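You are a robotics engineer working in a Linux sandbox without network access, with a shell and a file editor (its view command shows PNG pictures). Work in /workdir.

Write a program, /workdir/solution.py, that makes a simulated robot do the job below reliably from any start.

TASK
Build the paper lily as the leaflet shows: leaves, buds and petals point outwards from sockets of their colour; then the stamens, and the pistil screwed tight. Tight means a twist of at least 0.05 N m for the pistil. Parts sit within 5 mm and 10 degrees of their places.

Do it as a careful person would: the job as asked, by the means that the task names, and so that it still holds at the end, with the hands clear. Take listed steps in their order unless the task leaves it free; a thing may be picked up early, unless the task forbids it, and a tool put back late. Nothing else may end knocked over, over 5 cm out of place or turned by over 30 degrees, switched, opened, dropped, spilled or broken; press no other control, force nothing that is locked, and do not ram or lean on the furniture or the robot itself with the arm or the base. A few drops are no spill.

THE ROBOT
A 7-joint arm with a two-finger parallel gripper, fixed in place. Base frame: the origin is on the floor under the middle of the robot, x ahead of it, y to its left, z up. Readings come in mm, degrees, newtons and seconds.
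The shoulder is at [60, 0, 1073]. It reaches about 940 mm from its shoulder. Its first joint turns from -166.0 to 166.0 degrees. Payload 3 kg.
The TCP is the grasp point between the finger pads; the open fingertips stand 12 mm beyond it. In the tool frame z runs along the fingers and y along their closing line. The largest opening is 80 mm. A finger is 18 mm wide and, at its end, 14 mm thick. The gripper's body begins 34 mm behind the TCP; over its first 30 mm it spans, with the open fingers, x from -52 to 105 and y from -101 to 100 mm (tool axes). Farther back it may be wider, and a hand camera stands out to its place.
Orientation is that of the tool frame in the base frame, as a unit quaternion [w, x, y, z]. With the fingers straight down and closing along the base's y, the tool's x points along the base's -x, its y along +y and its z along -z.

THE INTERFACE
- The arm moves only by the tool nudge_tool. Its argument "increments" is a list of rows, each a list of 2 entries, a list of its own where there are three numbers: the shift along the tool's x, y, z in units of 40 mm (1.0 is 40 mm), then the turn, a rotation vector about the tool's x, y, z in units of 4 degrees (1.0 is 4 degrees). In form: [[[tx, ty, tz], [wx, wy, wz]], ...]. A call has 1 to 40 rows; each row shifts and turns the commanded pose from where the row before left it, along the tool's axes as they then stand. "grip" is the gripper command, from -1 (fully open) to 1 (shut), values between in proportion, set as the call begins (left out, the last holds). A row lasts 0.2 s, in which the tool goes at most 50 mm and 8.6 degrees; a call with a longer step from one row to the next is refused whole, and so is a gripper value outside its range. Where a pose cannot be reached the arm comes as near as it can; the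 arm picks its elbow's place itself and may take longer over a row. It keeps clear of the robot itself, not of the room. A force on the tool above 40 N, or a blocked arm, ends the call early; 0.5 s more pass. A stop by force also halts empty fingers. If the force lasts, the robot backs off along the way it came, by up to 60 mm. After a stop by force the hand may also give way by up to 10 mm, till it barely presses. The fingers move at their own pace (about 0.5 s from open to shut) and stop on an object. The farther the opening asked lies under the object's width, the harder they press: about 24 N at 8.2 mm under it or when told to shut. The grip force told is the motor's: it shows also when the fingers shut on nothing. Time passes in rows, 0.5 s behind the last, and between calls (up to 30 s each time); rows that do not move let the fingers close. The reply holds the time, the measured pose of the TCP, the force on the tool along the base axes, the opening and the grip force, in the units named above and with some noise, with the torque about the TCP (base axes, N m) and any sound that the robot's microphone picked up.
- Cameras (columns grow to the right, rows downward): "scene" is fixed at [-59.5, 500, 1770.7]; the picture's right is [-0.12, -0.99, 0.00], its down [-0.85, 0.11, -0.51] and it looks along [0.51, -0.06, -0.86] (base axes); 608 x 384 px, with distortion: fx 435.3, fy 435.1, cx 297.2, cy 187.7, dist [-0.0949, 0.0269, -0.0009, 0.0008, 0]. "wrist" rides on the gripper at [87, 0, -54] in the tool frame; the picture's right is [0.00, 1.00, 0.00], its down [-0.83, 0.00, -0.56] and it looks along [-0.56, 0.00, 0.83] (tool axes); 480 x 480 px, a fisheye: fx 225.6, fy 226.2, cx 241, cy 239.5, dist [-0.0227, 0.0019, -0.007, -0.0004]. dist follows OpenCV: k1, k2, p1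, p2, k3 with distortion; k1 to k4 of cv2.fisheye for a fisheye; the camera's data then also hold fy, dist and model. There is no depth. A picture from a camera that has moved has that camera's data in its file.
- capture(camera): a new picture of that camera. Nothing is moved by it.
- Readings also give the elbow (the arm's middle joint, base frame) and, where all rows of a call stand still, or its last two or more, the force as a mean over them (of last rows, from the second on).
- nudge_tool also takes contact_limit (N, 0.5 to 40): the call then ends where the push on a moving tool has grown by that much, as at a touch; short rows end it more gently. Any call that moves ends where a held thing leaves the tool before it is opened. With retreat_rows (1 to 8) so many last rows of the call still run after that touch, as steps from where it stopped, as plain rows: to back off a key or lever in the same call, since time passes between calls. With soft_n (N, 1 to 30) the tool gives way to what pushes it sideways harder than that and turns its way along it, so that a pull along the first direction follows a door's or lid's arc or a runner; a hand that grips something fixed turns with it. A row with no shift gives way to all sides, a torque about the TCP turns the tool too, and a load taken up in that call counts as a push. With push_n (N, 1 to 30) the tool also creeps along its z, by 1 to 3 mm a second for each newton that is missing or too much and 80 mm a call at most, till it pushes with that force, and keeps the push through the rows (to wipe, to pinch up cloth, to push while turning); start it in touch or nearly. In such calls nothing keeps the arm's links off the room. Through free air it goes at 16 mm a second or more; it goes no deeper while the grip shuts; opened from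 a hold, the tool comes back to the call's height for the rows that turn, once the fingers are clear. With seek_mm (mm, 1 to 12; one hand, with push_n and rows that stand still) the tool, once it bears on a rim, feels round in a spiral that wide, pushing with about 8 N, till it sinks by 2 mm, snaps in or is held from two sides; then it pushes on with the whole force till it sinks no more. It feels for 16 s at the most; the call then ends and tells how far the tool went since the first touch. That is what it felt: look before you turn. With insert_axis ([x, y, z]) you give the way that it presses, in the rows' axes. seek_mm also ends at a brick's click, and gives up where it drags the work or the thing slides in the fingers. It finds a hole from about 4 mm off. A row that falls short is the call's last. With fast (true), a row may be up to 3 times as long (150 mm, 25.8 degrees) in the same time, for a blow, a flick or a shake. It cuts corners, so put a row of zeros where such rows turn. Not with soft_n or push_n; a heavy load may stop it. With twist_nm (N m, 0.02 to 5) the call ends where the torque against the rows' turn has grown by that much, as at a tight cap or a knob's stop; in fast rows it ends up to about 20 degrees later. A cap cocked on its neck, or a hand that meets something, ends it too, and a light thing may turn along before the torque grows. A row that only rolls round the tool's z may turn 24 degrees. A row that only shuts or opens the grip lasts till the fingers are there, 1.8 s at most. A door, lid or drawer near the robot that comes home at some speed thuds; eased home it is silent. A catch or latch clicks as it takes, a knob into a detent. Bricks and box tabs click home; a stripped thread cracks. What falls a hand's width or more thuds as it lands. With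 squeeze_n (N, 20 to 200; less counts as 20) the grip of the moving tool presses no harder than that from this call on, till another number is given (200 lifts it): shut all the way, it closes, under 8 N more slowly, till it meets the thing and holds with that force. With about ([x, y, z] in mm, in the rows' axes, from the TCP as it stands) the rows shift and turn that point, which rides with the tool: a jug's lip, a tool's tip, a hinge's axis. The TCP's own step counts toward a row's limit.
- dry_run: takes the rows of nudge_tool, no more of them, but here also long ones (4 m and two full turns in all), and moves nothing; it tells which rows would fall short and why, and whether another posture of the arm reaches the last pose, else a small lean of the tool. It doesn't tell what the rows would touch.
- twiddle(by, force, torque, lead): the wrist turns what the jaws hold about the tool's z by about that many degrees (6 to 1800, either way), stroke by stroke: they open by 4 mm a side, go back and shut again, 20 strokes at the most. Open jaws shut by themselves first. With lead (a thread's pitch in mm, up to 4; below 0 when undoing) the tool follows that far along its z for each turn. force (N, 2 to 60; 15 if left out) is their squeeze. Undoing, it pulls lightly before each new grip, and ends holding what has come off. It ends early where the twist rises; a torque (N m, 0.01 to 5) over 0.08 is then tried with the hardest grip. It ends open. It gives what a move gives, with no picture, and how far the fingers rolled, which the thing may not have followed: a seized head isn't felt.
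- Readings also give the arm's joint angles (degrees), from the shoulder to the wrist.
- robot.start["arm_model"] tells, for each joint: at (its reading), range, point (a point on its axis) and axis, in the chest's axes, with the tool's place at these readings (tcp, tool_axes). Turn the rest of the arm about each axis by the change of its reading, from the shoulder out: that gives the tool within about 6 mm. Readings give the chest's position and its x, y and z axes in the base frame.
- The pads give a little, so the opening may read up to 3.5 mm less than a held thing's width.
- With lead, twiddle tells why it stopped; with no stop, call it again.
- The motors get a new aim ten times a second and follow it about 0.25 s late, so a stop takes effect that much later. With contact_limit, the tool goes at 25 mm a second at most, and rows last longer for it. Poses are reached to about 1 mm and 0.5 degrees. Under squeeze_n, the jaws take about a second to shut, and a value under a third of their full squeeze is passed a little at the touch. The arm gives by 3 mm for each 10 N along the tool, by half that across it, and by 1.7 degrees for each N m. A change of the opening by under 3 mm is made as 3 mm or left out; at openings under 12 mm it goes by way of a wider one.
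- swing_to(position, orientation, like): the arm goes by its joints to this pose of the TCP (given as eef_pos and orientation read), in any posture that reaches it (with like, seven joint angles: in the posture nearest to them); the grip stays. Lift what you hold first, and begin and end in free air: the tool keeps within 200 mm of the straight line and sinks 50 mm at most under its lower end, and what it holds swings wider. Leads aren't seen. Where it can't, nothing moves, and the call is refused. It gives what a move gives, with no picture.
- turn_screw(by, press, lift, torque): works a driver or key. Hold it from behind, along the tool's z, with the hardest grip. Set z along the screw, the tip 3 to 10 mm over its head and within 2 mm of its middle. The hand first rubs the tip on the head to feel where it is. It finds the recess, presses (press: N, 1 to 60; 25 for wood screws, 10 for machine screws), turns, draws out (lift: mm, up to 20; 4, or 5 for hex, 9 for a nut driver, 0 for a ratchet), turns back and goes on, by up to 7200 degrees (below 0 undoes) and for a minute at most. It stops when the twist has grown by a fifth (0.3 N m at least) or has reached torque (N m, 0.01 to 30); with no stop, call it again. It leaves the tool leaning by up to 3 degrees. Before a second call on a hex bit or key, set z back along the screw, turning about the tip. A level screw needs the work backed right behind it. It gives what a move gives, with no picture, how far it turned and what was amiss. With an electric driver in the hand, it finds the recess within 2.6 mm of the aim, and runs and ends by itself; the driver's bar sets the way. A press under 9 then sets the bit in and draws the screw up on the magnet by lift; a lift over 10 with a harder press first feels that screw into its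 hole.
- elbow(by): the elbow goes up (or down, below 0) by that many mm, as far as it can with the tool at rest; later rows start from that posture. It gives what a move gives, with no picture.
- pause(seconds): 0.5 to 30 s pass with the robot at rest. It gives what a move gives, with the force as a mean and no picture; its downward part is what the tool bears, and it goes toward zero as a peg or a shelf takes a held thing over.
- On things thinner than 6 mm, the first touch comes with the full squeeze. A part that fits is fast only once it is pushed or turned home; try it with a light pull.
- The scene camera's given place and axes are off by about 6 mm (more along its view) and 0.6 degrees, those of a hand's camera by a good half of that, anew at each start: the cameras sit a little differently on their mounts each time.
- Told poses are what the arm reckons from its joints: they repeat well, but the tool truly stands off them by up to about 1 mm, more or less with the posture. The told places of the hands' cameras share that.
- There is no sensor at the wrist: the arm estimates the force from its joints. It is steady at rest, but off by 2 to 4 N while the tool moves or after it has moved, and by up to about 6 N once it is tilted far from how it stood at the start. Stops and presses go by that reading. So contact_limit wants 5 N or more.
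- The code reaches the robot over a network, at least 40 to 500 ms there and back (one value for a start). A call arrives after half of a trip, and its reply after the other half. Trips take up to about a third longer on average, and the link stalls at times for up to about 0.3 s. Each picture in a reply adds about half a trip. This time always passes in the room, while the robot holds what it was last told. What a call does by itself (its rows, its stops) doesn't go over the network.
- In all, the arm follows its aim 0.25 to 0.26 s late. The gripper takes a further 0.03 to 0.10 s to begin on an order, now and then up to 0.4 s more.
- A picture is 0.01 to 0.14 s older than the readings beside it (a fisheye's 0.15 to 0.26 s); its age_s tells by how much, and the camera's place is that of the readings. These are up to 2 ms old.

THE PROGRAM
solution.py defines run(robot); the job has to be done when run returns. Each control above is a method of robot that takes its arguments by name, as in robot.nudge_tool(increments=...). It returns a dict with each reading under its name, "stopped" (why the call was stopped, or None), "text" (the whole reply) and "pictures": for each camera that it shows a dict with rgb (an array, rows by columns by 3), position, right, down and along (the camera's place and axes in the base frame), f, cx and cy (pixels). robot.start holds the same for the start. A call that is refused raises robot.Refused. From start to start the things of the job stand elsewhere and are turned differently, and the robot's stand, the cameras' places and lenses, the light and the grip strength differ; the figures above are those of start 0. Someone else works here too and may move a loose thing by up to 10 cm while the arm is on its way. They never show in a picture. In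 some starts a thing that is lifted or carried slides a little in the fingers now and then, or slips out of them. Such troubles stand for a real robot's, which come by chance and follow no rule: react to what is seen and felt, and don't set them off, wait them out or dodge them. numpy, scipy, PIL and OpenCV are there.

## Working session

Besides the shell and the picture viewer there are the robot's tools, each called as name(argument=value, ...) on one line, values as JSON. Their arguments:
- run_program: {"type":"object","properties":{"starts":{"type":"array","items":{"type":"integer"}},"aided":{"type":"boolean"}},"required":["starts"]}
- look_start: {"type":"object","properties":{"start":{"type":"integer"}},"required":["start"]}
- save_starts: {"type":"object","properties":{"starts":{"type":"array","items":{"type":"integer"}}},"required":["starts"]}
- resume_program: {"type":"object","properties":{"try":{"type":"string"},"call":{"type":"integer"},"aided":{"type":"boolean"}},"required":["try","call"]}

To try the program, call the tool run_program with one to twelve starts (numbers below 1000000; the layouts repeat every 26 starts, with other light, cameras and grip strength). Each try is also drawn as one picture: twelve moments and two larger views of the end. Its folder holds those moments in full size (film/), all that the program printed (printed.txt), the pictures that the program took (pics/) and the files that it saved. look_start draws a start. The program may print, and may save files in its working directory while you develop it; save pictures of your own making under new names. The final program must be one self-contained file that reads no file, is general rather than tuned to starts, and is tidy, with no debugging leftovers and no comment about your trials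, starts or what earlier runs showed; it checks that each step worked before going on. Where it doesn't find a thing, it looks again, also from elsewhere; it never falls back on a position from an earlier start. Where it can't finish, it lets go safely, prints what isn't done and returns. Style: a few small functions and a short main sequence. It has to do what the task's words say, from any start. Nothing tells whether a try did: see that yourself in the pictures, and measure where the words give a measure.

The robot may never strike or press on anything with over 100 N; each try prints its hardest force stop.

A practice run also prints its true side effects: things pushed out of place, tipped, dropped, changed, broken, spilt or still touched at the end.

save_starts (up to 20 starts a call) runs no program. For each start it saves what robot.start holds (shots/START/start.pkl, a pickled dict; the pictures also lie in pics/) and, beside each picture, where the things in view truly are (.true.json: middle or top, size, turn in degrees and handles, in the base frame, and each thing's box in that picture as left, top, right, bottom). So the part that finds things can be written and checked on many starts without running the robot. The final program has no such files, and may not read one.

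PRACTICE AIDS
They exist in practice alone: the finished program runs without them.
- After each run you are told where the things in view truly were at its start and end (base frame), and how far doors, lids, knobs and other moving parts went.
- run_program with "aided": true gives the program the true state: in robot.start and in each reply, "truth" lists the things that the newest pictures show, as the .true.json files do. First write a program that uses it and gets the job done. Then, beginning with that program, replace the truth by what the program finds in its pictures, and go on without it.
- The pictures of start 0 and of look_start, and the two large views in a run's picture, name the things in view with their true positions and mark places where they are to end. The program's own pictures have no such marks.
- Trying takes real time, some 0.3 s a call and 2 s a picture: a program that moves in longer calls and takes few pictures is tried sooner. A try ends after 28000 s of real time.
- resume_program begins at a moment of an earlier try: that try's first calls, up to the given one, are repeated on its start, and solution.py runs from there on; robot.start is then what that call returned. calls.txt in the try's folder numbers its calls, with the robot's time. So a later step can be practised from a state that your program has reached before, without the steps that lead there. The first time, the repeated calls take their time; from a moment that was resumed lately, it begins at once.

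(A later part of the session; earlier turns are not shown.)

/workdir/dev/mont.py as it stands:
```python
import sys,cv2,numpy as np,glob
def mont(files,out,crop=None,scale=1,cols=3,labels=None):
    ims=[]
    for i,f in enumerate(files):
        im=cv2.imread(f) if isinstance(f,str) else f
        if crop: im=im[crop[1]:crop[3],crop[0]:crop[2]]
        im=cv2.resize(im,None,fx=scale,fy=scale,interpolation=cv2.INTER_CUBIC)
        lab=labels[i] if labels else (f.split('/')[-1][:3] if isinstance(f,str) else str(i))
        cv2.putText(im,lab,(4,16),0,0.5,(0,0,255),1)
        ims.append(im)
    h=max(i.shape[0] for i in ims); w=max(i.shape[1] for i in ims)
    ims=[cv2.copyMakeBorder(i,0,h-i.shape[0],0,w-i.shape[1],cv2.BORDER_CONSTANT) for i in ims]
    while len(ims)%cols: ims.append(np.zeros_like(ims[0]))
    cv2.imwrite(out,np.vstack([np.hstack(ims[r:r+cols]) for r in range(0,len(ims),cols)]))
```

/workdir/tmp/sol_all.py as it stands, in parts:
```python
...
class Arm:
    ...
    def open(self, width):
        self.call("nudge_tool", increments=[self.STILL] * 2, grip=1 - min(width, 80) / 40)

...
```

```bash
cd /workdir; ./sm 035_start30 0 1200 | head -150
```

```text
c52 @red 816 226 752 62 19 -44 r809 low 0
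c52 carry 8.7 r26l-12o table4(211 608 752 120 19 -44) gap 0
c66 held-plan 0.2 0.5 -0.2 1.7 0.1 -0.2
c66 lay table4(211 608 752 120 19 -44)
c75 let_go off 0.1 0.2 0 -0.1 0.1 0.1
c84 @red 532 179 752 -52 18 -43 r534 low 0
c84 carry 8.2 r26l0o table4(399 604 752 60 18 -43) gap 0
c97 held-plan -0.5 0 0.4 1.4 -0.3 -1.1
c97 lay table4(399 604 752 60 18 -43)
c104 let_go off 0.5 0.6 -0.9 0.1 -0.4 0.3
c106 leaf m0 cpu58
c113 @leaf 290 669 754 133 17 0.1 r731 low -0.8
c113 carry 2.2 r0l18i stand(592 320 776 -152 0 0) gap 2.5
c125 held-plan -0.2 0 0.1 -0.1 -1.0 0
c125 insert stand(592 320 776 -152 0 0) gap 1.8
c139 cl6 op 8.1 g24 F -1.6 -1.3 1.4 stopped in row 5
c139 let_go off 0.5 -0.1 1.4 0.1 0 0
c141 leaf m0 cpu60
c148 @leaf 592 320 776 -152 2.7 1.1 r574 low 22
c148 leaf m1 cpu60
c156 @leaf 271 339 759 -49 -22 175 r387 low 15
c156 carry 26 r180l-10i table8(83 606 843 0 79 0) gap 0
c168 TROUBLE the fingers missed the leaf
c182 leaf m1 cpu63
c189 @leaf 571 523 754 -148 16 0.4 r684 low -0.7
c189 carry 1.6 r0l18i stand(675 316 776 -32 0 0) gap 2.5
c202 held-plan -0.8 0 -0.6 -0.2 -1.0 0.1
c202 insert stand(675 316 776 -32 0 0) gap 2.1
c220 let_go off 0.6 0.1 1.4 0.1 -0.3 0.2
c222 leaf m1 cpu65
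c230 @leaf 676 316 776 -32 3.1 0.6 r717 low 22
c230 leaf m2 cpu66
c238 @leaf 271 339 757 -49 -23 176 r387 low 13
c238 carry 27 r-180l0i table8(83 606 843 0 79 0) gap 4.1
c248 TROUBLE the fingers missed the leaf
c262 leaf m2 cpu69
c269 @leaf 338 255 754 128 16 0 r384 low 0
c269 carry 1.6 r0l18i stand(637 390 776 87 0 0) gap 2.8
c282 held-plan -0.8 0 -0.6 -0.1 -1.3 0
c282 insert stand(637 390 776 87 0 0) gap 2.1
c299 let_go off 0.7 -0.2 1.2 0.2 -0.1 -0.2
c301 leaf m2 cpu71
c309 @leaf 638 390 776 87 2.7 -0.3 r727 low 22
c309 bud m3 cpu71
c318 @bud 663 275 744 -79 -1.4 80 r638 low -0.4
c318 carry 17 r-80l45i stand(620 352 855 147 0 0) gap 0
c332 held-plan 0.4 -0.2 -0.5 -0.8 0 -1.2
c332 insert stand(620 352 855 147 0 0) gap 0
c346 let_go off -0.1 -0.3 0.7 -0.2 0.1 0.1
c348 bud m3 cpu74
c355 @bud 619 352 856 147 2.5 0.5 r645 low 101
c355 carry 5.6 r0l30i stand(633 294 776 -93 0 0) gap 5.4
c368 held-plan -1.1 0 -0.3 -0.4 -1.0 0.4
c368 insert stand(633 294 776 -93 0 0) gap 4.7
c380 cl9 op 8.1 g28 F -1.0 -1.0 0.8 stopped in row 11
c387 cl9 op 8.1 g28 F -1.8 -2.3 0.3 stopped in row 10
c392 cl9 op 8.1 g28 F -0.7 -1.5 0.8 stopped in row 8
c401 let_go off 1.0 0.1 3.0 0.4 0.2 -0.1
c403 bud m3 cpu75
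c411 @bud 633 293 776 -93 1.9 0.1 r625 low 22
c411 bud m4 cpu75
c418 @bud 568 53 745 -45 -3.2 85 r523 low 0.4
c418 carry 18 r-80l15i stand(636 363 849 87 0 0) gap 0
c433 held-plan 0.4 0.5 0.1 0.3 0 0.5
c433 insert stand(636 363 849 87 0 0) gap 0
c446 let_go off 0.2 0 0.5 -0.1 0.1 0
c448 bud m4 cpu78
c455 @bud 636 364 849 86 3.2 0.5 r706 low 95
c455 carry 8.8 r-50l15i stand(595 368 776 146 0 0) gap 0
c470 held-plan -0.3 0.2 0.2 0.2 -0.5 0.2
c470 insert stand(595 368 776 146 0 0) gap 0
c481 SHORT 1.3 0.8 6.0 -0.1 0.3 0.2 z 85 F -1.6 -3.8 0.2 st 447 [ 3 46 36 130 2 -33 -116] clock: 765|eef_pos: [548
c481 TROUBLE the arm fell short
c482 lay table4(22 618 751 0 -3.9 47)
c490 let_go off -0.3 0.8 0.3 -0.1 -0.1 -0.4
c507 bud m4 cpu80
c515 @bud 19 618 747 6.1 4.9 69 r607 low -0.9
c515 carry 13 r-70l0i stand(651 350 855 27 0 0) gap 0
c529 held-plan -0.9 0.2 0.6 -0.8 0 0.2
c529 insert stand(651 350 855 27 0 0) gap 1.1
c551 let_go off 0.4 0.1 0.9 0 0.5 0.6
c553 bud m4 cpu82
c560 @bud 651 351 856 26 2.9 0.1 r727 low 102
c560 carry 4.9 r0l30i stand(595 369 776 146 0 0) gap 4.7
c575 held-plan -0.8 0 0.4 0.1 -0.6 -0.2
c575 insert stand(595 369 776 146 0 0) gap 3.7
c587 cl9 op 8.1 g24 F -1.7 -1.3 0.2 stopped in row 11
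c592 cl9 op 8.1 g24 F -1.8 -2.7 0.1 stopped in row 10
c602 let_go off 0.5 0.2 2.9 -0.2 -0.2 0
c604 bud m4 cpu83
c611 @bud 594 369 776 146 2.5 0.5 r635 low 22
c611 pink m5 cpu83
c618 @pink 460 328 754 -41 19 -0.4 r527 low 0
c618 carry 4.9 r-0l6o stand(616 333 849 -152 0 0) gap 6.3
c632 held-plan -0.9 -0.1 -0.7 -0.3 0.1 -0.7
c632 insert stand(616 333 849 -152 0 0) gap 7.0
c644 cl9 op 8.4 g24 F -1.1 -0.9 -0.6 stopped in row 10
c651 cl9 op 8.4 g23 F -1.0 -0.7 -0.9 stopped in row 9
c658 cl9 op 8.4 g23 F -0.4 -0.5 -0.8 stopped in row 10
c663 cl9 op 8.4 g24 F 0.3 -0.3 -1.0 stopped in row 10
c668 cl9 op 8.4 g23 F -1.4 -0.3 -0.3 stopped in row 9
c679 cl9 op 8.4 g23 F -0.8 -1.2 0.9 stopped in row 10
c684 cl9 op 8.4 g23 F 0.4 -0.1 0.6 stopped in row 10
c713 insert stand(616 333 849 -152 0 0) gap 7.0
c724 cl9 op 8.4 g23 F -1.9 -2.3 1.4 stopped in row 10
c729 cl9 op 8.4 g24 F -1.8 -2.4 1.5 stopped in row 9
c734 cl9 op 8.4 g23 F -1.5 -1.6 0.8 stopped in row 10
c741 cl9 op 8.4 g23 F -2.6 -1.8 1.0 stopped in row 9
c775 cl9 op 8.4 g23 F 0.1 -1.5 -0.2 stopped in row 10
c795 insert stand(652 331 849 -32 0 0) gap 7.0
c805 cl9 op 8.4 g23 F -0.2 -1.3 0.1 stopped in row 10
c810 cl9 op 8.4 g23 F -1.8 -1.4 0.5 stopped in row 9
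c818 let_go off -3.4 0.2 7.0 0.2 0 0.1
c820 pink m5 cpu88
c840 TROUBLE the pink is not where it was
c854 pink m5 cpu91
c861 @pink 496 222 754 -128 20 0.6 r450 low 0
c861 carry 3.7 r0l18i stand(617 332 849 -152 0 0) gap 5.6
c876 held-plan 0.5 0 -0.8 -0.5 -3.8 0.2
c876 insert stand(617 332 849 -152 0 0) gap 6.3
c890 cl9 op 8.1 g23 F -1.4 -1.1 0.5 stopped in row 10
c896 insert stand(617 332 849 -152 0 0) gap 6.5
c909 cl9 op 8.1 g23 F 0.1 -2.7 2.2 stopped in row 8
c915 cl9 op 8.1 g23 F -0.8 -2.2 2.3 stopped in row 8
c922 cl9 op 8.1 g23 F -0.2 -2.4 1.2 stopped in row 8
c953 cl9 op 8.1 g23 F -0.2 -3.0 0.9 stopped in row 11
c984 insert stand(653 331 849 -32 0 0) gap 6.1
c998 cl9 op 8.4 g24 F -2.3 0.7 -0.3 stopped in row 7
c1004 insert stand(636 363 849 87 0 0) gap 4.4
c1018 cl6 op 8.4 g24 F 0.1 -2.1 1.1 stopped in row 4
c1018 let_go off 0 -0.6 6.6 -0.2 2.3 0.4
c1020 pink m5 cpu95
c1027 @pink 637 370 853 87 49 -1.5 r709 low 54
c1027 carry 7.9 r0l0i stand(616 332 849 -152 0 0) gap 6.8
c1029 swing_over 
c1031 swing_to {} op 21 g0 F -0.4 -1.1 -3.4 
c1032 SHORT -7.7 -5.5 29 0.1 -0.1 0.1 z 172 F 0.1 -0.6 -2.4 st 730 [ 47 74 -6 27 -30 114 -48] clock: 1468|eef_pos:
c1032 TROUBLE the arm fell short
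c1047 pink m5 cpu97
c1054 @pink 637 370 853 86 50 -1.1 r709 low 53
c1054 carry 9.7 r0l-6i stand(616 332 849 -152 0 0) gap 6.5
c1067 held-plan 0 0.1 0.6 -0.3 0 0.2
c1067 insert stand(616 332 849 -152 0 0) gap 6.1
c1081 let_go off -0.5 -0.6 6.0 0 0.1 0.1
c1083 pink m5 cpu100
c1090 @pink 616 332 849 -152 4.2 0.4 r605 low 95
c1090 pink m6 cpu100
c1097 @pink 470 535 754 54 20 -0.5 r719 low 0
c1097 carry 4.3 r-0l6o stand(652 330 849 -32 0 0) gap 6.3
c1111 held-plan -0.4 0 0.4 -0.2 -0.5 -0.3
```

```bash
cd /workdir; ./lg 035_start30 632 720 | head -60; cat dev/show.py; cat dev/ins.py; ls runs/035_start30 runs/035_start30/film | head -40
```

```text
c632 f139 see_held pink petal v 124 q 0.43 (0.43 0.45) d -0.1 -0.1 -0.1 -0.3 0.3 -0.7
c632 take_hold -> held-plan -0.9 -0.1 -0.7 -0.3 0.1 -0.7
c632 insert stand(616.5 333.2 849.3 -152.9 0.0 0.0) gap 7.0
c636 f140 see_held pink petal v 125 q 0.04 (0.04 0.04) d -0.1 -0.0 -0.2 0.0 -0.5 -0.0
c636 f141 aim_at flower v 125 q 0.98 (0.98 0.99) d -0.2 -0.1 0.2 -0.0 0.0 0.2
c640 f142 see_held pink petal v 126 q 0.02 (0.02 0.02) d -0.0 0.0 -0.0 0.0 -0.3 0.0
c640 f143 aim_at stand v 125 126 q 0.73 d -1.0 -0.9 -0.3 0.0 -0.0 0.0
c644 cl9 op 8.4 g24 F -1.1 -0.9 -0.6 stopped in row 10
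c646 f144 see_held pink petal v 127 q 0.03 (0.03 0.05) d -0.1 -0.0 -0.2 -0.0 -0.3 -0.1
c651 cl9 op 8.4 g23 F -1.0 -0.7 -0.9 stopped in row 9
c653 f145 see_held pink petal v 128 q 0.03 (0.03 0.03) d -0.2 -0.0 -0.1 -0.0 0.2 -0.0
c658 cl9 op 8.4 g23 F -0.4 -0.5 -0.8 stopped in row 10
c660 f146 see_held pink petal v 129 q 0.04 (0.04 0.05) d -0.2 -0.0 -0.2 0.0 -0.2 -0.0
c663 cl9 op 8.4 g24 F 0.3 -0.3 -1.0 stopped in row 10
c665 f147 see_held pink petal v 130 q 0.03 (0.03 0.05) d -0.1 0.0 -0.3 0.0 -0.1 0.0
c668 cl9 op 8.4 g23 F -1.4 -0.3 -0.3 stopped in row 9
c670 f148 see_held pink petal v 131 q 0.03 (0.03 0.05) d -0.2 0.0 -0.2 0.0 -0.2 0.0
c675 f149 see_held pink petal v 132 q 0.03 (0.03 0.04) d -0.2 -0.0 -0.2 -0.0 -0.5 -0.0
c679 cl9 op 8.4 g23 F -0.8 -1.2 0.9 stopped in row 10
c681 f150 see_held pink petal v 133 q 0.03 (0.03 0.05) d -0.1 -0.0 -0.2 -0.0 -0.1 -0.0
c684 cl9 op 8.4 g23 F 0.4 -0.1 0.6 stopped in row 10
c686 f151 see_held pink petal v 134 q 0.04 (0.04 0.05) d -0.2 0.0 -0.2 0.0 -0.5 0.0
c692 f152 see_held pink petal v 135 q 0.03 (0.03 0.05) d -0.2 -0.0 -0.3 -0.0 -0.1 -0.0
c697 f153 see_held pink petal v 136 q 0.03 (0.03 0.05) d -0.2 -0.0 -0.2 -0.0 -0.4 -0.0
c704 f154 see_held pink petal v 137 q 0.03 (0.03 0.05) d -0.3 -0.0 -0.2 -0.0 -0.3 -0.1
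c709 f155 see_held pink petal v 138 q 0.03 (0.03 0.05) d -0.3 -0.0 -0.3 -0.0 -0.6 -0.0
c713 f156 see_held pink petal v 139 q 0.03 (0.03 0.09) d -0.2 0.0 -0.3 0.0 0.0 0.0
c713 insert stand(616.5 333.2 849.3 -152.9 0.0 0.0) gap 7.0
c717 f157 see_held pink petal v 140 q 0.04 (0.04 0.04) d -0.3 -0.0 -0.3 -0.0 0.5 -0.0
c717 f158 aim_at flower v 140 q 0.97 (0.97 1.00) d 1.0 0.6 0.3 -0.0 0.0 -0.1
from lib import *
SHP={s.name:s for s in [*MARKS,STAND,HOLDER,BOARD,LEAFLET]}; SHP['flower']=STAND
def load(run):
    d=pickle.load(open('/workdir/runs/'+run+'/dump.pkl','rb')); s=d['start']
    def view(i):
        v=d['views'][i]; cam=Camera(s['pictures']['wrist'],tool_of(s)); cam.mount=v['mount']
        return View(cam,v['rgb'],v['tool'],v['opening'])
    return d,view
def scene_at(d,call):
    n,things,top=[s for s in d['scenes'] if s[0]<=call][-1]
    S=Scene(Joints(d['start'])); S.top=top
    for k,name,p in things:
        if k=='stand': S.stand=Thing(STAND,p)
        else: getattr(S,k).append(Thing(SHP[name],p))
    return S
def sheet(ims,cols,name='tmp/a.png'):
    while len(ims)%cols: ims.append(ims[0]*0)
    cv2.imwrite('/workdir/'+name,np.vstack([np.hstack(ims[i:i+cols]) for i in range(0,len(ims),cols)]))
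if __name__=='__main__':
    d,view=load(sys.argv[1]); ims=[]; size=int(os.environ.get('S',330))
    for a in sys.argv[2:]:
        if a[0]=='v': ims.append(cv2.resize(d['views'][int(a[1:])]['rgb'][...,::-1],(size,size),interpolation=cv2.INTER_AREA)); cv2.putText(ims[-1],a,(3,14),0,.5,(0,0,255),1); continue
        f,_,k=a[1:].partition('.'); name,p0,p,vs,q,who=d['fits'][int(f)]
        for i in ([vs[int(k)]] if k else vs):
            ims.append(draw(view(i),[(SHP[name],p)],size,pad=int(os.environ.get('P',24)))); cv2.putText(ims[-1],f'f{f} v{i} {who} {q:.2f}',(3,14),0,.5,(0,0,255),1)
    sheet(ims,min(len(ims),int(os.environ.get('C',4))))
# one line per insertion
from show import *
from tplan import desc
import re
for run in sys.argv[2:]:
    d,view=load(run); L=open(f'/workdir/runs/{run}/log.txt').read().split('\n')
    for i,l in enumerate(L):
        m=re.match(r'c(\d+) +insert [a-z]*\((.*)\) gap (.*)',l)
        if not m: continue
        v=[float(x) for x in m[2].split()]; seat=ypr(v[:3],*v[3:]); fits=[]; end=''; aim=[]
        for k in L[i+1:]:
            f=re.match(r'c\d+ +f(\d+) (see_held|aim_at)',k)
            if f: (fits if f[2]=='see_held' else aim).append(d['fits'][int(f[1])])
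            if 'let_go' in k or 'TROUBLE' in k: end=' '.join(k.split()[1:6]).replace('let_go off','ok'); break
        name=fits[0][0]
        if not re.match(sys.argv[1],name): continue
        good=[f for f in fits[:2] if f[4]>.3] or fits; held=inverse(d['views'][good[-1][3][0]]['tool'])@good[-1][2]
        zs=[]
        if len(aim)>1:
            st=scene_at(d,int(m[1])).stand.pose; seat=aim[1][2]@inverse(st)@seat
        for f in fits[2:]:
            t=d['views'][f[3][0]]['tool']
            if f[4]>.3: held=inverse(t)@f[2]
            zs.append('(%.1f %.1f %.1f)'%tuple((inverse(seat)@t@held)[:3,3]))
        g=inverse(held); e=Rotation.from_matrix((g@turn(X,180))[:3,:3]).as_euler('XYZ',degrees=True)
        print(run[9:],'c'+m[1],name[:4],'r%.0f l%.1f%s'%(e[0],e[1],'i' if abs(e[2])>90 else 'o'),'q',*['%.0f'%(100*f[4]) for f in fits[:2]+aim],*zs[:4],len(zs),end[:2])
runs/035_start30:
calls.txt
dump.pkl
film
film.png
log.txt
pics
printed.txt
solution.py

runs/035_start30/film:
00_0s.png
01_68s.png
02_131s.png
03_238s.png
04_387s.png
05_597s.png
06_824s.png
07_1074s.png
08_1320s.png
09_1625s.png
10_2014s.png
11_2406s.png
```

```bash
cd /workdir; S=400 P=40 C=3 ./py dev/show.py 035_start30 v122 v123 v124 f139 f140 v125
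```

```text
(no output)
```

View /workdir/tmp/a.png

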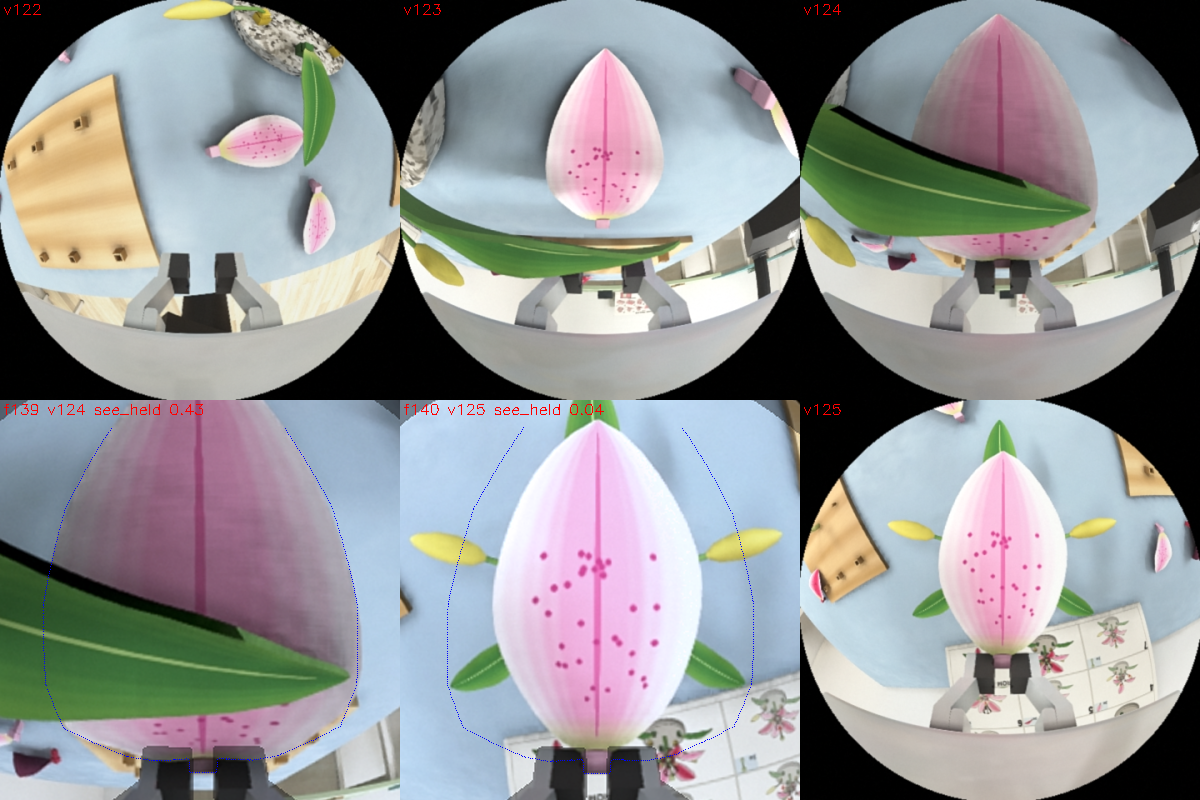

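```bash
cd /workdir; ./sm 035_start35 0 700 | head -110
```

```text
c47 leaf m0 cpu46
c54 @leaf 605 334 754 -67 15 -0.8 r634 low 0
c54 carry 1.6 r0l18i stand(586 448 775 -144 0 0) gap 2.8
c69 held-plan -0.8 -0.1 -0.6 0.3 -1.4 -0.1
c69 insert stand(586 448 775 -144 0 0) gap 2.1
c85 let_go off 0.3 0.3 1.5 0.4 0 -0.1
c87 leaf m0 cpu48
c94 @leaf 586 448 776 -144 3.1 1.0 r644 low 22
c94 leaf m1 cpu48
c101 @leaf 455 405 754 -98 16 0.7 r527 low -0.7
c101 carry 3.4 r0l18i stand(668 456 775 -24 0 0) gap 2.5
c113 held-plan -0.5 -0.1 -0.4 0 -0.3 0.2
c113 insert stand(668 456 775 -24 0 0) gap 2.5
c125 cl9 op 8.1 g23 F 0.3 -1.9 -0.4 stopped in row 10
c131 cl9 op 8.1 g24 F 1.1 0.9 0.4 stopped in row 10
c137 cl9 op 8.1 g23 F -0.2 -1.0 0.2 stopped in row 8
c145 let_go off 0 -0.4 2.2 0 -0.1 -0.2
c147 leaf m1 cpu50
c155 @leaf 668 456 775 -24 3.2 0.2 r784 low 21
c155 leaf m2 cpu50
c166 @leaf 405 263 754 132 17 0.4 r433 low -0.8
c166 carry 5.8 r-26l12i stand(620 524 775 95 0 0) gap 3.5
c179 held-plan -1.0 0.4 0 0.3 0.8 0.3
c179 insert stand(620 524 775 95 0 0) gap 6.3
c191 lay table1(39 646 755 0 17 0)
c200 let_go off 0 0.3 -0.1 -0.2 -0.1 0.2
c202 leaf m2 cpu52
c209 @leaf 39 646 754 1.9 16 0.1 r647 low 0
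c209 carry 5.8 r-26l12i stand(620 524 775 95 0 0) gap 3.5
c224 held-plan -0.2 0.2 -0.6 2.3 -0.3 1.9
c224 insert stand(620 524 775 95 0 0) gap 4.0
c274 lay table1(39 646 755 0 17 0)
c283 let_go off 0.6 0.3 -0.3 0.1 -0.2 0.2
c285 leaf m2 cpu54
c292 @leaf 38 631 749 15 8.3 60 r632 low 0
c292 carry 23 r-60l0i table7(94 634 822 120 57 0) gap 0
c304 TROUBLE the fingers missed the leaf
c318 leaf m2 cpu58
c326 @leaf 39 636 750 19 8.6 58 r641 low 0
c326 carry 20 r-40l0o holde(309 631 761 45 0 0) gap 4.7
c342 held-plan -0.3 0.1 -0.2 -1.5 0.1 0
c342 insert holde(311 629 761 45 0 0) gap 6.3
c358 let_go off 0.3 0.5 1.6 0.1 -0.2 0
c360 leaf m2 cpu62
c367 @leaf 311 629 764 45 1.9 0.5 r720 low 10
c367 carry 4.7 r-26l12i stand(620 524 775 95 0 0) gap 3.5
c382 held-plan -0.3 1.1 2.5 3.6 -1.3 2.1
c382 insert stand(620 524 775 95 0 0) gap 0.2
c384 TROUBLE the leaf slipped out of the fingers
c398 leaf m2 cpu64
c421 TROUBLE the leaf is not where it was
c435 leaf m2 cpu66
c443 @leaf 377 654 764 37 4.7 -5.0 r770 low 10
c443 carry 17 r-26l-6i holde(340 620 762 128 0 0) gap 4.0
c447 TROUBLE the holder is not where it was
c461 leaf m2 cpu72
c469 @leaf 377 654 764 37 4.9 -5.1 r770 low 10
c469 carry 17 r-26l-12o holde(432 504 762 -51 0 0) gap 4.7
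c473 TROUBLE the holder is not where it was
c487 leaf m2 cpu77
c495 @leaf 377 654 764 37 4.8 -5.2 r770 low 10
c495 carry 10 r0l12i stand(620 524 776 95 0 0) gap 4.9
c510 held-plan -0.3 0 -0.2 0 -1.7 0
c510 lay table1(39 646 755 0 17 0)
c518 let_go off 0 -0.3 -0.6 0 0 -0.1
c520 leaf m2 cpu78
c528 @leaf 38 646 754 -0.4 16 0.1 r646 low 0
c528 carry 5.8 r-26l12i stand(620 524 776 95 0 0) gap 3.5
c541 held-plan -0.7 0.1 -0.2 24 -2.7 5.6
c541 lay table1(39 646 755 0 17 0)
c548 let_go off 0.1 0 -0.1 0.2 0.3 0.1
c550 leaf m2 cpu80
c558 @leaf 38 646 754 0.4 15 0.5 r646 low 0
c558 carry 5.7 r-26l12i stand(620 524 776 95 0 0) gap 3.5
c572 held-plan -0.3 0.1 0.2 2.8 -0.4 1.8
c572 insert stand(620 524 776 95 0 0) gap 0.9
c587 cl6 op 9.7 g22 F -1.3 0.3 1.9 stopped in row 4
c587 let_go off 0.7 0.1 4.0 0.2 0.2 0.1
c589 leaf m2 cpu81
c597 @leaf 621 524 776 95 3.0 -0.3 r798 low 22
c597 bud m3 cpu81
c606 @bud 698 321 744 69 0 77 r755 low -1.5
c606 carry 15 r-80l0i stand(608 465 849 -144 0 0.1) gap 0
c620 held-plan 0 0.3 0 0.7 0.1 0.5
c620 insert stand(608 465 849 -144 0 0.1) gap 0
```

```bash
cd /workdir; ./sm 035_start28 230 620 | head -70
```

```text
c236 @bud 635 307 856 71 2.7 0.7 r681 low 102
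c236 carry 5.6 r0l30i stand(581 280 776 -169 0 0) gap 5.4
c251 held-plan -1.0 -0.1 -0.1 -0.1 -0.4 0.1
c251 insert stand(581 280 776 -169 0 0) gap 4.9
c266 let_go off 1.0 0.4 2.9 0.2 -0.2 0
c268 bud m3 cpu79
c275 @bud 581 280 776 -169 2.1 -0.8 r554 low 22
c275 bud m4 cpu79
c306 TROUBLE no bud is to be seen
c322 bud m4 cpu84
c354 TROUBLE no bud is to be seen
c370 bud m4 cpu88
c402 TROUBLE no bud is to be seen
c418 bud m4 cpu92
c448 SHORT 3.0 5.2 1.4 0 0.5 -0.1 z 321 F 1.0 -0.8 -0.5 st 569 [ 92 20 7 101 -9 34 -166] clock: 700|eef_pos: [-37
c448 swing_over 
c450 swing_to {} op 12 g0 F 0.5 -1.3 0.9 
c459 @bud 558 -119 746 52 -25 160 r536 low -0.7
c459 carry 52 r-160l0i table4(64 510 746 120 -25 160) gap 0
c473 held-plan -0.3 -1.3 0.1 0.5 -0.5 -1.0
c473 lay table4(64 510 746 120 -25 160)
c482 let_go off -0.3 0.2 -0.1 0.1 0 0.6
c484 bud m4 cpu97
c491 @bud 64 512 766 111 -7.2 -175 r549 low -0.3
c491 carry 52 r170l-15i table4(69 515 767 120 -7.2 -175) gap 0
c505 TROUBLE the bud sits badly in the fingers
c506 lay table4(-51 603 772 0 -2.4 -170)
c512 let_go off -0.2 -0.4 -0.2 0 0.2 0.1
c530 bud m4 cpu100
c538 @bud -52 605 770 -4.4 -1.2 -161 r611 low -2.0
c538 carry 50 r160l-15i table4(-51 600 772 0 -1.2 -161) gap 0
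c551 TROUBLE the bud sits badly in the fingers
c552 lay table4(-51 600 772 0 -1.4 -160)
c558 let_go off 0.1 -0.5 0.5 -0.3 0.2 0.1
c576 bud m4 cpu104
c584 @bud -51 602 771 -0.8 0 -159 r612 low -1.9
c584 carry 50 r150l-15i table4(-50 600 773 0 0 -159) gap 0
c598 TROUBLE the bud sits badly in the fingers
c599 lay table4(-51 597 771 0 -0.6 -151)
c606 let_go off -0.3 1.0 0.2 0 0 -0.4
```

```bash
cd /workdir; ./py dev/ins.py . $(ls runs | grep -E '^03[0-5]_') > tmp/ins.txt 2>&1; wc -l tmp/ins.txt; python3 - <<'E'
import re,collections
T=collections.defaultdict(list)
for l in open('/workdir/tmp/ins.txt'):
    w=l.split()
    m=re.match(r'r(-?\d+)',w[3]) if len(w)>5 else None
    if not m: continue
    roll=abs(int(m[1])); side=w[4][-1]; n=int(w[-2]); 
    T[(w[2],'flat' if roll<8 else 'roll',side)].append((n,int(w[6]) if w[6].isdigit() else -1))
for k,v in sorted(T.items()):
    print(k,len(v),'tries',collections.Counter(min(n,5) for n,_ in v).most_common(),'q1',sorted(q for _,q in v)[:6])
E
```

```text
63 tmp/ins.txt
('bud', 'flat', 'i') 6 tries [(1, 5), (3, 1)] q1 [86, 88, 88, 88, 90, 91]
('bud', 'flat', 'o') 4 tries [(5, 4)] q1 [21, 74, 74, 79]
('bud', 'roll', 'i') 14 tries [(1, 11), (5, 2), (3, 1)] q1 [79, 81, 83, 83, 84, 85]
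('bud', 'roll', 'o') 3 tries [(1, 2), (2, 1)] q1 [12, 85, 88]
('leaf', 'flat', 'i') 17 tries [(1, 10), (2, 5), (3, 2)] q1 [91, 91, 94, 94, 95, 96]
('pink', 'flat', 'i') 11 tries [(1, 10), (2, 1)] q1 [83, 85, 89, 91, 92, 96]
('red', 'flat', 'i') 1 tries [(3, 1)] q1 [88]
('red', 'flat', 'o') 2 tries [(1, 2)] q1 [39, 48]
```

```bash
cd /workdir; ./lg 035_start28 0 306 "search|survey|gather" | head -40 | cut -c1-110; cat dev/tplan.py | head -40; cat tmp/ed.py; ls shots | tr '\n' ' '
```

```text
c32 gather 
c32 f0 search red petal v 5 6 4 3 q 0.87 d 50.4 -8.4 -9.0 -22.9 -13.8 163.1
c32 f1 search red petal v 6 5 3 4 q 0.88 d 51.8 4.7 -0.6 -35.0 -57.6 159.8
c32 f2 search red petal v 3 4 6 2 q 0.78 d 28.8 40.7 -1.0 47.8 -23.0 -107.4
c32 f3 search pink petal v 2 7 1 8 q 0.93 d -8.3 -48.4 1.9 -15.5 15.5 78.0
c32 f4 search pink petal v 2 7 8 3 q 0.92 d -22.4 -43.9 0.6 -9.1 18.9 62.8
c32 f5 search pink petal v 8 1 7 2 q 0.93 d 44.5 12.5 2.6 27.5 8.4 -161.5
c32 f6 search leaf v 1 8 2 0 q 0.86 d 9.9 54.5 -10.9 11.2 8.9 -100.4
c32 f7 search leaf v 1 8 0 9 q 0.88 d -53.1 -18.8 2.2 -3.3 17.0 18.4
c32 f8 search leaf v 2 7 3 1 q 0.88 d -29.3 -47.8 0.2 -8.3 15.2 58.3
c32 f9 search bud v 4 5 3 2 q 0.34 d -43.8 -45.8 -12.8 -143.1 -60.5 -41.3
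c32 f10 search bud v 5 4 3 6 q 0.74 d 13.4 -61.3 -8.0 55.6 90.2 101.9
c32 f11 search bud v 4 5 3 2 q 0.19 d -30.2 -21.4 -14.9 97.4 45.4 63.0
c32 f12 search bud v 4 3 5 2 q 0.40 d 26.6 18.7 1.0 59.3 -36.9 -119.8
c32 f13 search bud v 4 3 5 2 q 0.28 d -3.6 -2.2 67.7 -53.5 99.9 38.5
c32 f14 search bud v 5 4 3 6 q 0.40 d -20.5 27.1 8.3 -127.2 105.6 -11.4
c32 f15 search pistil v 4 3 5 2 q 0.62 d -1.4 1.5 -62.1 0.7 -1.6 45.2
c32 f16 search pistil v 2 3 7 6 q -1.66 d -16.3 -30.0 -50.3 -21.1 30.9 50.6
c32 f17 search pistil v 4 5 3 2 q 0.22 d 36.1 43.2 -1.4 -19.7 -109.1 86.0
c32 f18 search pistil v 4 5 3 2 q 0.29 d -32.1 -33.7 -13.1 34.5 88.6 108.9
c32 f19 search pistil v 4 5 3 2 q 0.33 d -38.4 -44.1 -11.2 -81.6 18.3 -51.7
c32 f20 search stamen ring v 2 3 7 6 q 0.80 d 1.2 0.2 -10.1 0.4 0.1 172.5
c45 survey -> stand 629.4 289.2 739.6 40.8 0.0 0.0 r638 loose 12
c306 gather 
c306 f75 search bud v 61 60 63 59 q 0.19 d -45.7 -43.1 -13.9 103.0 47.9 64.2
c306 f76 search bud v 61 60 63 59 q 0.16 d -28.4 -24.4 -15.1 137.8 59.6 67.3
c306 f77 search bud v 61 60 63 59 q 0.39 d 23.5 9.7 19.1 -57.6 149.0 -8.0
c306 f78 search bud v 61 60 63 59 q -0.15 d 47.6 45.9 10.3 -37.5 149.8 -55.0
c306 f79 search bud v 61 60 63 59 q -1.00 d -35.8 -39.1 -49.7 27.5 -11.3 76.3
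from lib import *
SH={s.name:s for s in MARKS}
J=Joints(pickle.load(open('shots/0/start.pkl','rb')))
def desc(g,sh):
    if sh is BUD: e=Rotation.from_matrix((turn(Y,17.7)@g.tool@turn(X,180))[:3,:3]).as_euler('XYZ',degrees=True)
    else: e=Rotation.from_matrix((g.tool@turn(X,180))[:3,:3]).as_euler('XYZ',degrees=True)
    return f'r{e[0]:.0f}l{e[1]:.0f}{"i" if abs(e[2])>90 else "o"}'
def scene_of(n):
    P,lf,bs,st,top,H=pickle.load(open(f'data/f{n}.pkl','rb'))
    S=Scene(J); S.top=top; S.stand=Thing(STAND,st); S.furniture=[Thing(LEAFLET,lf)]+[Thing(BOARD,b) for b in bs]; S.furniture+=[Thing(HOLDER,h) for h,q in H if q>.27]
    S.loose=[Thing(SH[a],p) for a,p in P]
    for p in S.loose:
        if -8<p.skin[:,2].min()-TABLE<0: p.pose=grounded(p.shape,p.pose)
    return S
if __name__=='__main__':
  for n in [int(a) for a in sys.argv[1:]]:
    t0=time.time(); S=scene_of(n); txt=''
    for sh in list(SEATS)[:4]:
        txt+=f' |{sh.name[:3]}'
        for p in [p for p in S.loose if p.shape is sh]:
            txt+=' ['
            for k in range(4):
                seats=S.seats(p); m=first_move(S.source(p),seats,S.stops(p),p.grips)
                if not m.grip: txt+='D r%d'%radius(p.pose[:3,3]); p.pose=seats[0].pose; break
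                p.pose=m.target.pose
                txt+=f'{desc(m.grip,sh)}>{"" if m.target in seats else "S" if m.target.socket else "T%d_"%m.target.cost}{m.target.gap(m.grip):.0f} '
                if m.target in seats: break
            txt=txt.strip()+']'; S.loose.remove(p); S.mounted.append(p)
            p.pose=p.pose@turn(Y,4)
    print(n,round(time.time()-t0),txt,flush=True)
import re,sys
def sub(f,a,b):
    p='/workdir/'+('src/' if not f.startswith('dev') else '')+f; import glob; p=glob.glob(p+'*')[0]; s=open(p).read()
    assert s.count(a)==1,(f,s.count(a),a[:70]); open(p,'w').write(s.replace(a,b))
def fn(f,name,new):
    """replace a top-level def (or a method, if name starts with spaces)"""
    import glob; p=glob.glob('/workdir/src/'+f+'*')[0]; s=open(p).read(); ind=name[:len(name)-len(name.lstrip())]
    m=re.search(r'^%sdef %s\(.*?(?=\n+%s\S|\n+\S|\Z)'%(ind,name.strip(),ind),s,re.S|re.M); assert m,name
    open(p,'w').write(s[:m.start()]+new.strip('\n')+s[m.end():]+('\n' if m.end()==len(s) else ''))
0 1 10 11 12 2 3 4 5 6 7 8 9 
```

```bash
cd /workdir; tail -3 tmp/ins.txt | cut -c1-200; S=260 P=30 C=4 ./py dev/show.py 035_start28 f9 f12 v4 v5 v3 v6; cat dev/lib.py | head -50
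```

```text
    name=fits[0][0]
         ~~~~^^^
IndexError: list index out of range
import sys,pickle,time,glob,os
src=''.join(open(f).read() for f in sorted(glob.glob('/workdir/src/p*.py')))
open('/workdir/tmp/sol_all.py','w').write(src)
exec(compile(src,'/workdir/tmp/sol_all.py','exec'))
from mont import mont
np.set_printoptions(linewidth=200,precision=2,suppress=True)
def eul(p): return np.r_[p[:3,3],Rotation.from_matrix(p[:3,:3]).as_euler('ZYX',degrees=True)].round(1)
def ypr(pos,*a):
    p=shift(pos); p[:3,:3]=Rotation.from_euler('ZYX',a,degrees=True).as_matrix(); return p
def tool_of(r):
    p=shift(r['eef_pos']); p[:3,:3]=Rotation.from_quat(np.roll(r['orientation'],-1)).as_matrix(); return p
def loadn(n,cal=True):
    d=pickle.load(open(f'/workdir/data/s{n}.pkl','rb')); cam=Camera(d['start']['pictures']['wrist'],tool_of(d['start']))
    mk=lambda:[View(cam,v['pic']['rgb'],v['tool'],v['opening']) for v in d['views']]
    if cal: calibrate(cam,mk()[1:4])
    truth={}
    for v in d['views']:
        for t in v['truth']: truth[(t['name'],tuple(np.round(np.array(t['centre'])[:2])))]=t
    return cam,mk(),list(truth.values())
def draw(view,items,size=300,pad=14,box=None):
    px=[view.camera.pixels(apply(inverse(view.pose())@p,view.camera.outline(s,inverse(view.pose())@p)[0])) for s,p in items]
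    x=np.vstack(px); b=px[0] if box is None else np.array(box); b=np.clip(b,0,480); m=(b.min(0)+b.max(0))/2; K=size/((b.max(0)-b.min(0)).max()+pad)
    im=view.image*(.6+.4*view.visible[...,None])
    im=cv2.warpAffine(np.uint8(im.clip(0,255))[...,::-1].copy(),np.array([[K,0,size/2-K*m[0]],[0,K,size/2-K*m[1]]]),(size,size),flags=cv2.INTER_CUBIC)
    for u in (x-m)*K+size/2: cv2.circle(im,(int(round(u[0])),int(round(u[1]))),1 if K>3 else 0,(255,0,0),-1)
    return im
```

View /workdir/tmp/a.png

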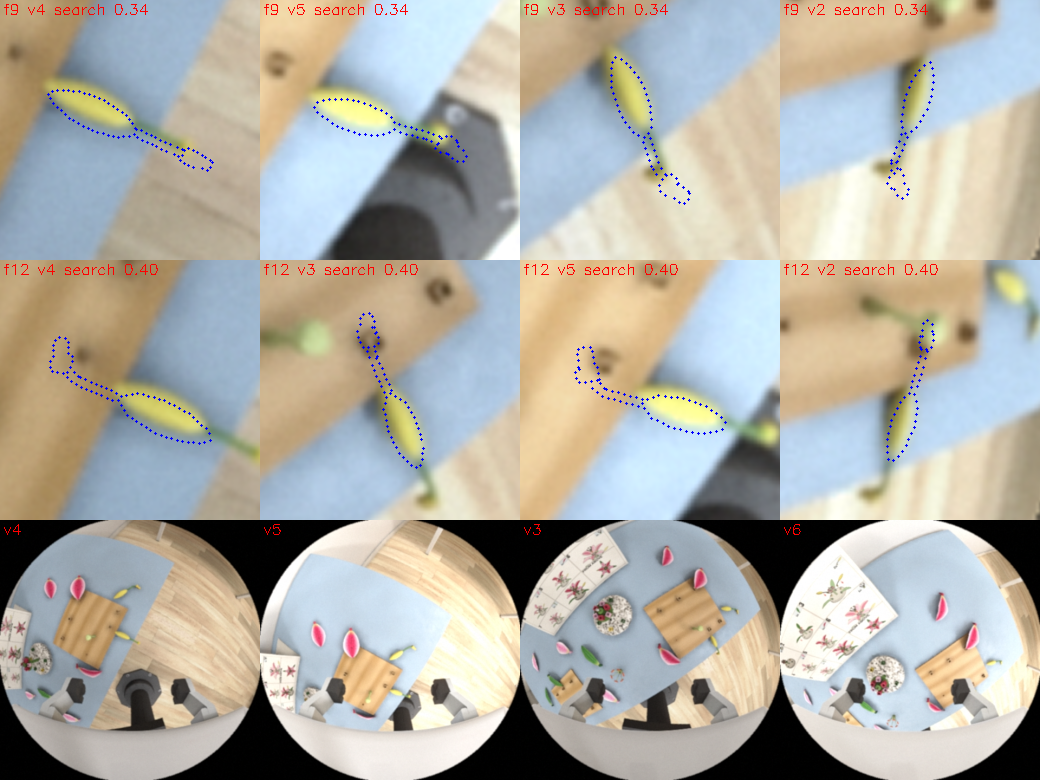

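```bash
cd /workdir; ./lg 035_start30 0 50 "search leaf"; ./lg 035_start30 148 170; ./lg 035_start30 262 270; sed -i 's/        name=fits\[0\]\[0\]/        if not fits: continue\n        name=fits[0][0]/' dev/ins.py; ./py dev/ins.py . $(ls runs | grep -E '^03[0-5]_') > tmp/ins.txt 2>&1; tail -1 tmp/ins.txt; cat > dev/insstat.py <<'E'
import re,collections
T=collections.defaultdict(list)
for l in open('/workdir/tmp/ins.txt'):
    w=l.split()
    m=re.match(r'r(-?\d+)',w[3]) if len(w)>5 else None
    if not m or not w[-2].isdigit(): continue
    roll=abs(int(m[1])); side=w[4][-1]; n=int(w[-2]); 
    T[(w[2],'flat' if roll<8 else 'roll',side)].append((n,int(w[6]) if w[6].isdigit() else -1))
for k,v in sorted(T.items()):
    print(*k,len(v),'tries',sorted(collections.Counter(min(n,5) for n,_ in v).items()),'q1',sorted(q for _,q in v)[:8])
E
python3 dev/insstat.py
```

```text
c32 f6 search leaf v 2 7 8 1 q 0.63 d -30.7 40.9 -4.8 127.0 -59.2 -1.9
c32 f7 search leaf v 8 1 9 0 q 0.88 d 38.3 -42.2 0.5 -19.5 9.6 132.2
c32 f8 search leaf v 7 2 1 8 q 0.92 d 48.2 27.6 0.6 22.6 5.5 -147.3
c32 f9 search leaf v 2 1 7 8 q 0.54 d 27.4 -65.3 -15.8 -77.0 -135.3 42.3
c32 f10 search leaf v 2 7 8 1 q 0.66 d -63.3 55.8 -17.5 129.4 -59.4 3.3
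c32 f11 search leaf v 2 7 1 8 q 0.90 d 79.9 23.5 -27.4 22.5 6.1 -147.3
c32 f12 search leaf v 8 1 9 0 q 0.42 d -29.6 64.7 -37.0 -0.4 7.9 -46.9
c148 f37 inspect leaf v 31 32 q 0.86 (0.86 0.90) d 0.1 0.2 0.3 0.2 -2.9 0.2
c148 inspect -> leaf 592.6 320.8 776.8 -152.6 2.7 1.1 r574 low 22.7
c148 advance === leaf m1 cpu60
c156 f38 follow_boards board v 33 34 q 0.71 (0.71 0.75) d -0.8 -0.2 0.0 -0.0 0.0 -0.1
c156 f39 inspect leaf v 33 34 q 0.61 (0.45 0.61) d -2.0 -3.3 12.5 15.8 -28.1 6.1
c156 inspect -> leaf 271.3 339.6 759.7 -49.4 -22.1 175.4 r387 low 15.3
c156 carry 26.9 r180l-10i table8(83.1 606.2 843.9 0.0 79.0 0.0) gap 0.0
c162 f40 pick leaf v 35 q 0.32 d -1.3 -0.5 -2.0 -0.1 -0.8 2.0
c162 f41 pick leaf v 33 34 35 q 0.53 d -0.0 0.1 -3.2 -1.6 -2.5 0.0
c167 sq25 op 0.0 g0 F -0.1 -1.7 0.2 
c168 TROUBLE the fingers missed the leaf
c168 free_hand 
c262 f58 locate_stand flower v 52 53 54 55 q 0.72 (0.72 0.72) d -0.1 0.0 -0.1 0.0 -0.0 0.0
c262 locate_stand -> 635.5 342.3 739.6 117.2 -0.0 -0.0
c262 advance === leaf m2 cpu69
c269 f59 follow_boards board v 56 57 q 0.72 (0.72 0.72) d 0.1 0.4 -0.0 -0.0 0.0 -0.1
c269 f60 inspect leaf v 56 57 q 0.57 (0.57 0.58) d 0.3 0.1 2.1 1.9 1.4 -0.1
c269 f61 search leaf v 56 57 q 0.95 d 31.3 -39.8 -7.8 -18.5 8.9 127.5
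c269 inspect -> leaf 338.7 255.7 754.2 128.6 16.5 0.0 r384 low 0.0
c269 carry 1.6 r0l18i stand(637.8 390.3 776.2 87.2 -0.0 -0.0) gap 2.8
37 c845 pist r0 l0.3o q 81 77 72 65 (-0.8 0.4 4.1) 1 ok
bud flat i 14 tries [(1, 10), (2, 1), (3, 2), (4, 1)] q1 [60, 84, 85, 86, 87, 87, 88, 88]
bud flat o 5 tries [(1, 1), (5, 4)] q1 [21, 74, 74, 77, 79]
bud roll i 30 tries [(0, 1), (1, 21), (2, 4), (3, 1), (5, 3)] q1 [74, 79, 81, 83, 83, 83, 83, 84]
bud roll o 3 tries [(1, 2), (2, 1)] q1 [12, 85, 88]
leaf flat i 37 tries [(1, 26), (2, 7), (3, 2), (4, 1), (5, 1)] q1 [91, 91, 91, 92, 93, 94, 94, 94]
leaf flat o 3 tries [(0, 1), (1, 1), (2, 1)] q1 [70, 73, 76]
leaf roll i 4 tries [(0, 2), (1, 1), (2, 1)] q1 [88, 92, 96, 98]
leaf roll o 5 tries [(0, 4), (1, 1)] q1 [51, 52, 53, 54, 69]
pink flat i 27 tries [(1, 21), (2, 1), (4, 1), (5, 4)] q1 [63, 66, 70, 78, 79, 81, 83, 85]
pink flat o 7 tries [(1, 2), (3, 1), (5, 4)] q1 [2, 2, 4, 4, 6, 61, 65]
pink roll o 1 tries [(1, 1)] q1 [62]
pist flat o 3 tries [(1, 3)] q1 [66, 77, 81]
red flat i 3 tries [(1, 1), (3, 1), (5, 1)] q1 [62, 83, 88]
red flat o 8 tries [(1, 6), (4, 1), (5, 1)] q1 [37, 38, 39, 42, 48, 48, 53, 56]
red roll i 4 tries [(0, 3), (1, 1)] q1 [33, 47, 86, 92]
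red roll o 9 tries [(0, 5), (1, 3), (2, 1)] q1 [44, 49, 50, 51, 52, 59, 59, 61]
stam flat o 2 tries [(1, 2)] q1 [85, 86]
```

```bash
cd /workdir; grep -E ' r-?[1-9][0-9] ' tmp/ins.txt | grep -v bud | cut -c1-130; for r in $(ls runs | grep -E '^03[0-5]_'); do echo -n "$r "; done
```

```text
31 c98 leaf r-38 l-0.4i q 96 84 0 ok
31 c304 leaf r-39 l-0.5o q 52 49 0 ok
31 c441 leaf r-36 l-9.4o q 53 54 0 ok
31 c557 leaf r42 l3.6o q 51 0 TR
31 c598 leaf r34 l-4.9o q 69 69 0 ok
31 c647 red  r24 l0.4o q 59 65 0 ok
31 c731 red  r-16 l11.7i q 86 63 0 ok
31 c802 red  r24 l0.8o q 61 61 (-0.5 0.1 8.4) (0.0 -0.4 4.8) 2 ok
31 c880 red  r-28 l1.1o q 52 49 0 ok
33 c98 leaf r-40 l-4.1o q 54 53 (0.5 -1.0 6.0) 1 ok
33 c173 leaf r24 l16.1i q 88 94 0 ok
33 c415 red  r29 l0.1i q 47 61 0 ok
33 c509 red  r-27 l0.7o q 50 52 0 ok
33 c576 red  r20 l6.8i q 33 82 0 ok
33 c646 red  r-27 l0.9o q 49 51 0 ok
33 c768 red  r25 l0.4o q 51 51 0 ok
33 c842 pink r-26 l1.8o q 62 55 (-0.9 0.1 4.4) 1 ok
28 c948 red  r-27 l0.6o q 44 44 3 (-0.0 0.3 4.8) 1 ok
28 c1065 red  r24 l0.2o q 59 52 29 (0.2 -0.1 3.4) 1 ok
35 c179 leaf r-24 l9.5i q 92 26 63 52 (-0.9 -0.4 46.4) (176.2 566.3 20.2) 2 ok
35 c572 leaf r-23 l13.1i q 98 29 65 51 (0.8 -0.0 4.1) 1 ok
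37 c590 red  r16 l21.6i q 92 98 24 (-0.3 -0.5 4.2) 1 ok
37 c693 red  r24 l1.7o q 64 63 31 (0.0 0.2 4.9) 1 ok
030_start26 030_start27 030_start29 030_start30 030_start32 030_start34 030_start35 030_start37 031_start32 031_start34 032_start37 033_start26 033_start31 033_start33 034_start31 034_start33 035_start27 035_start28 035_start30 035_start31 035_start35 035_start37 
```

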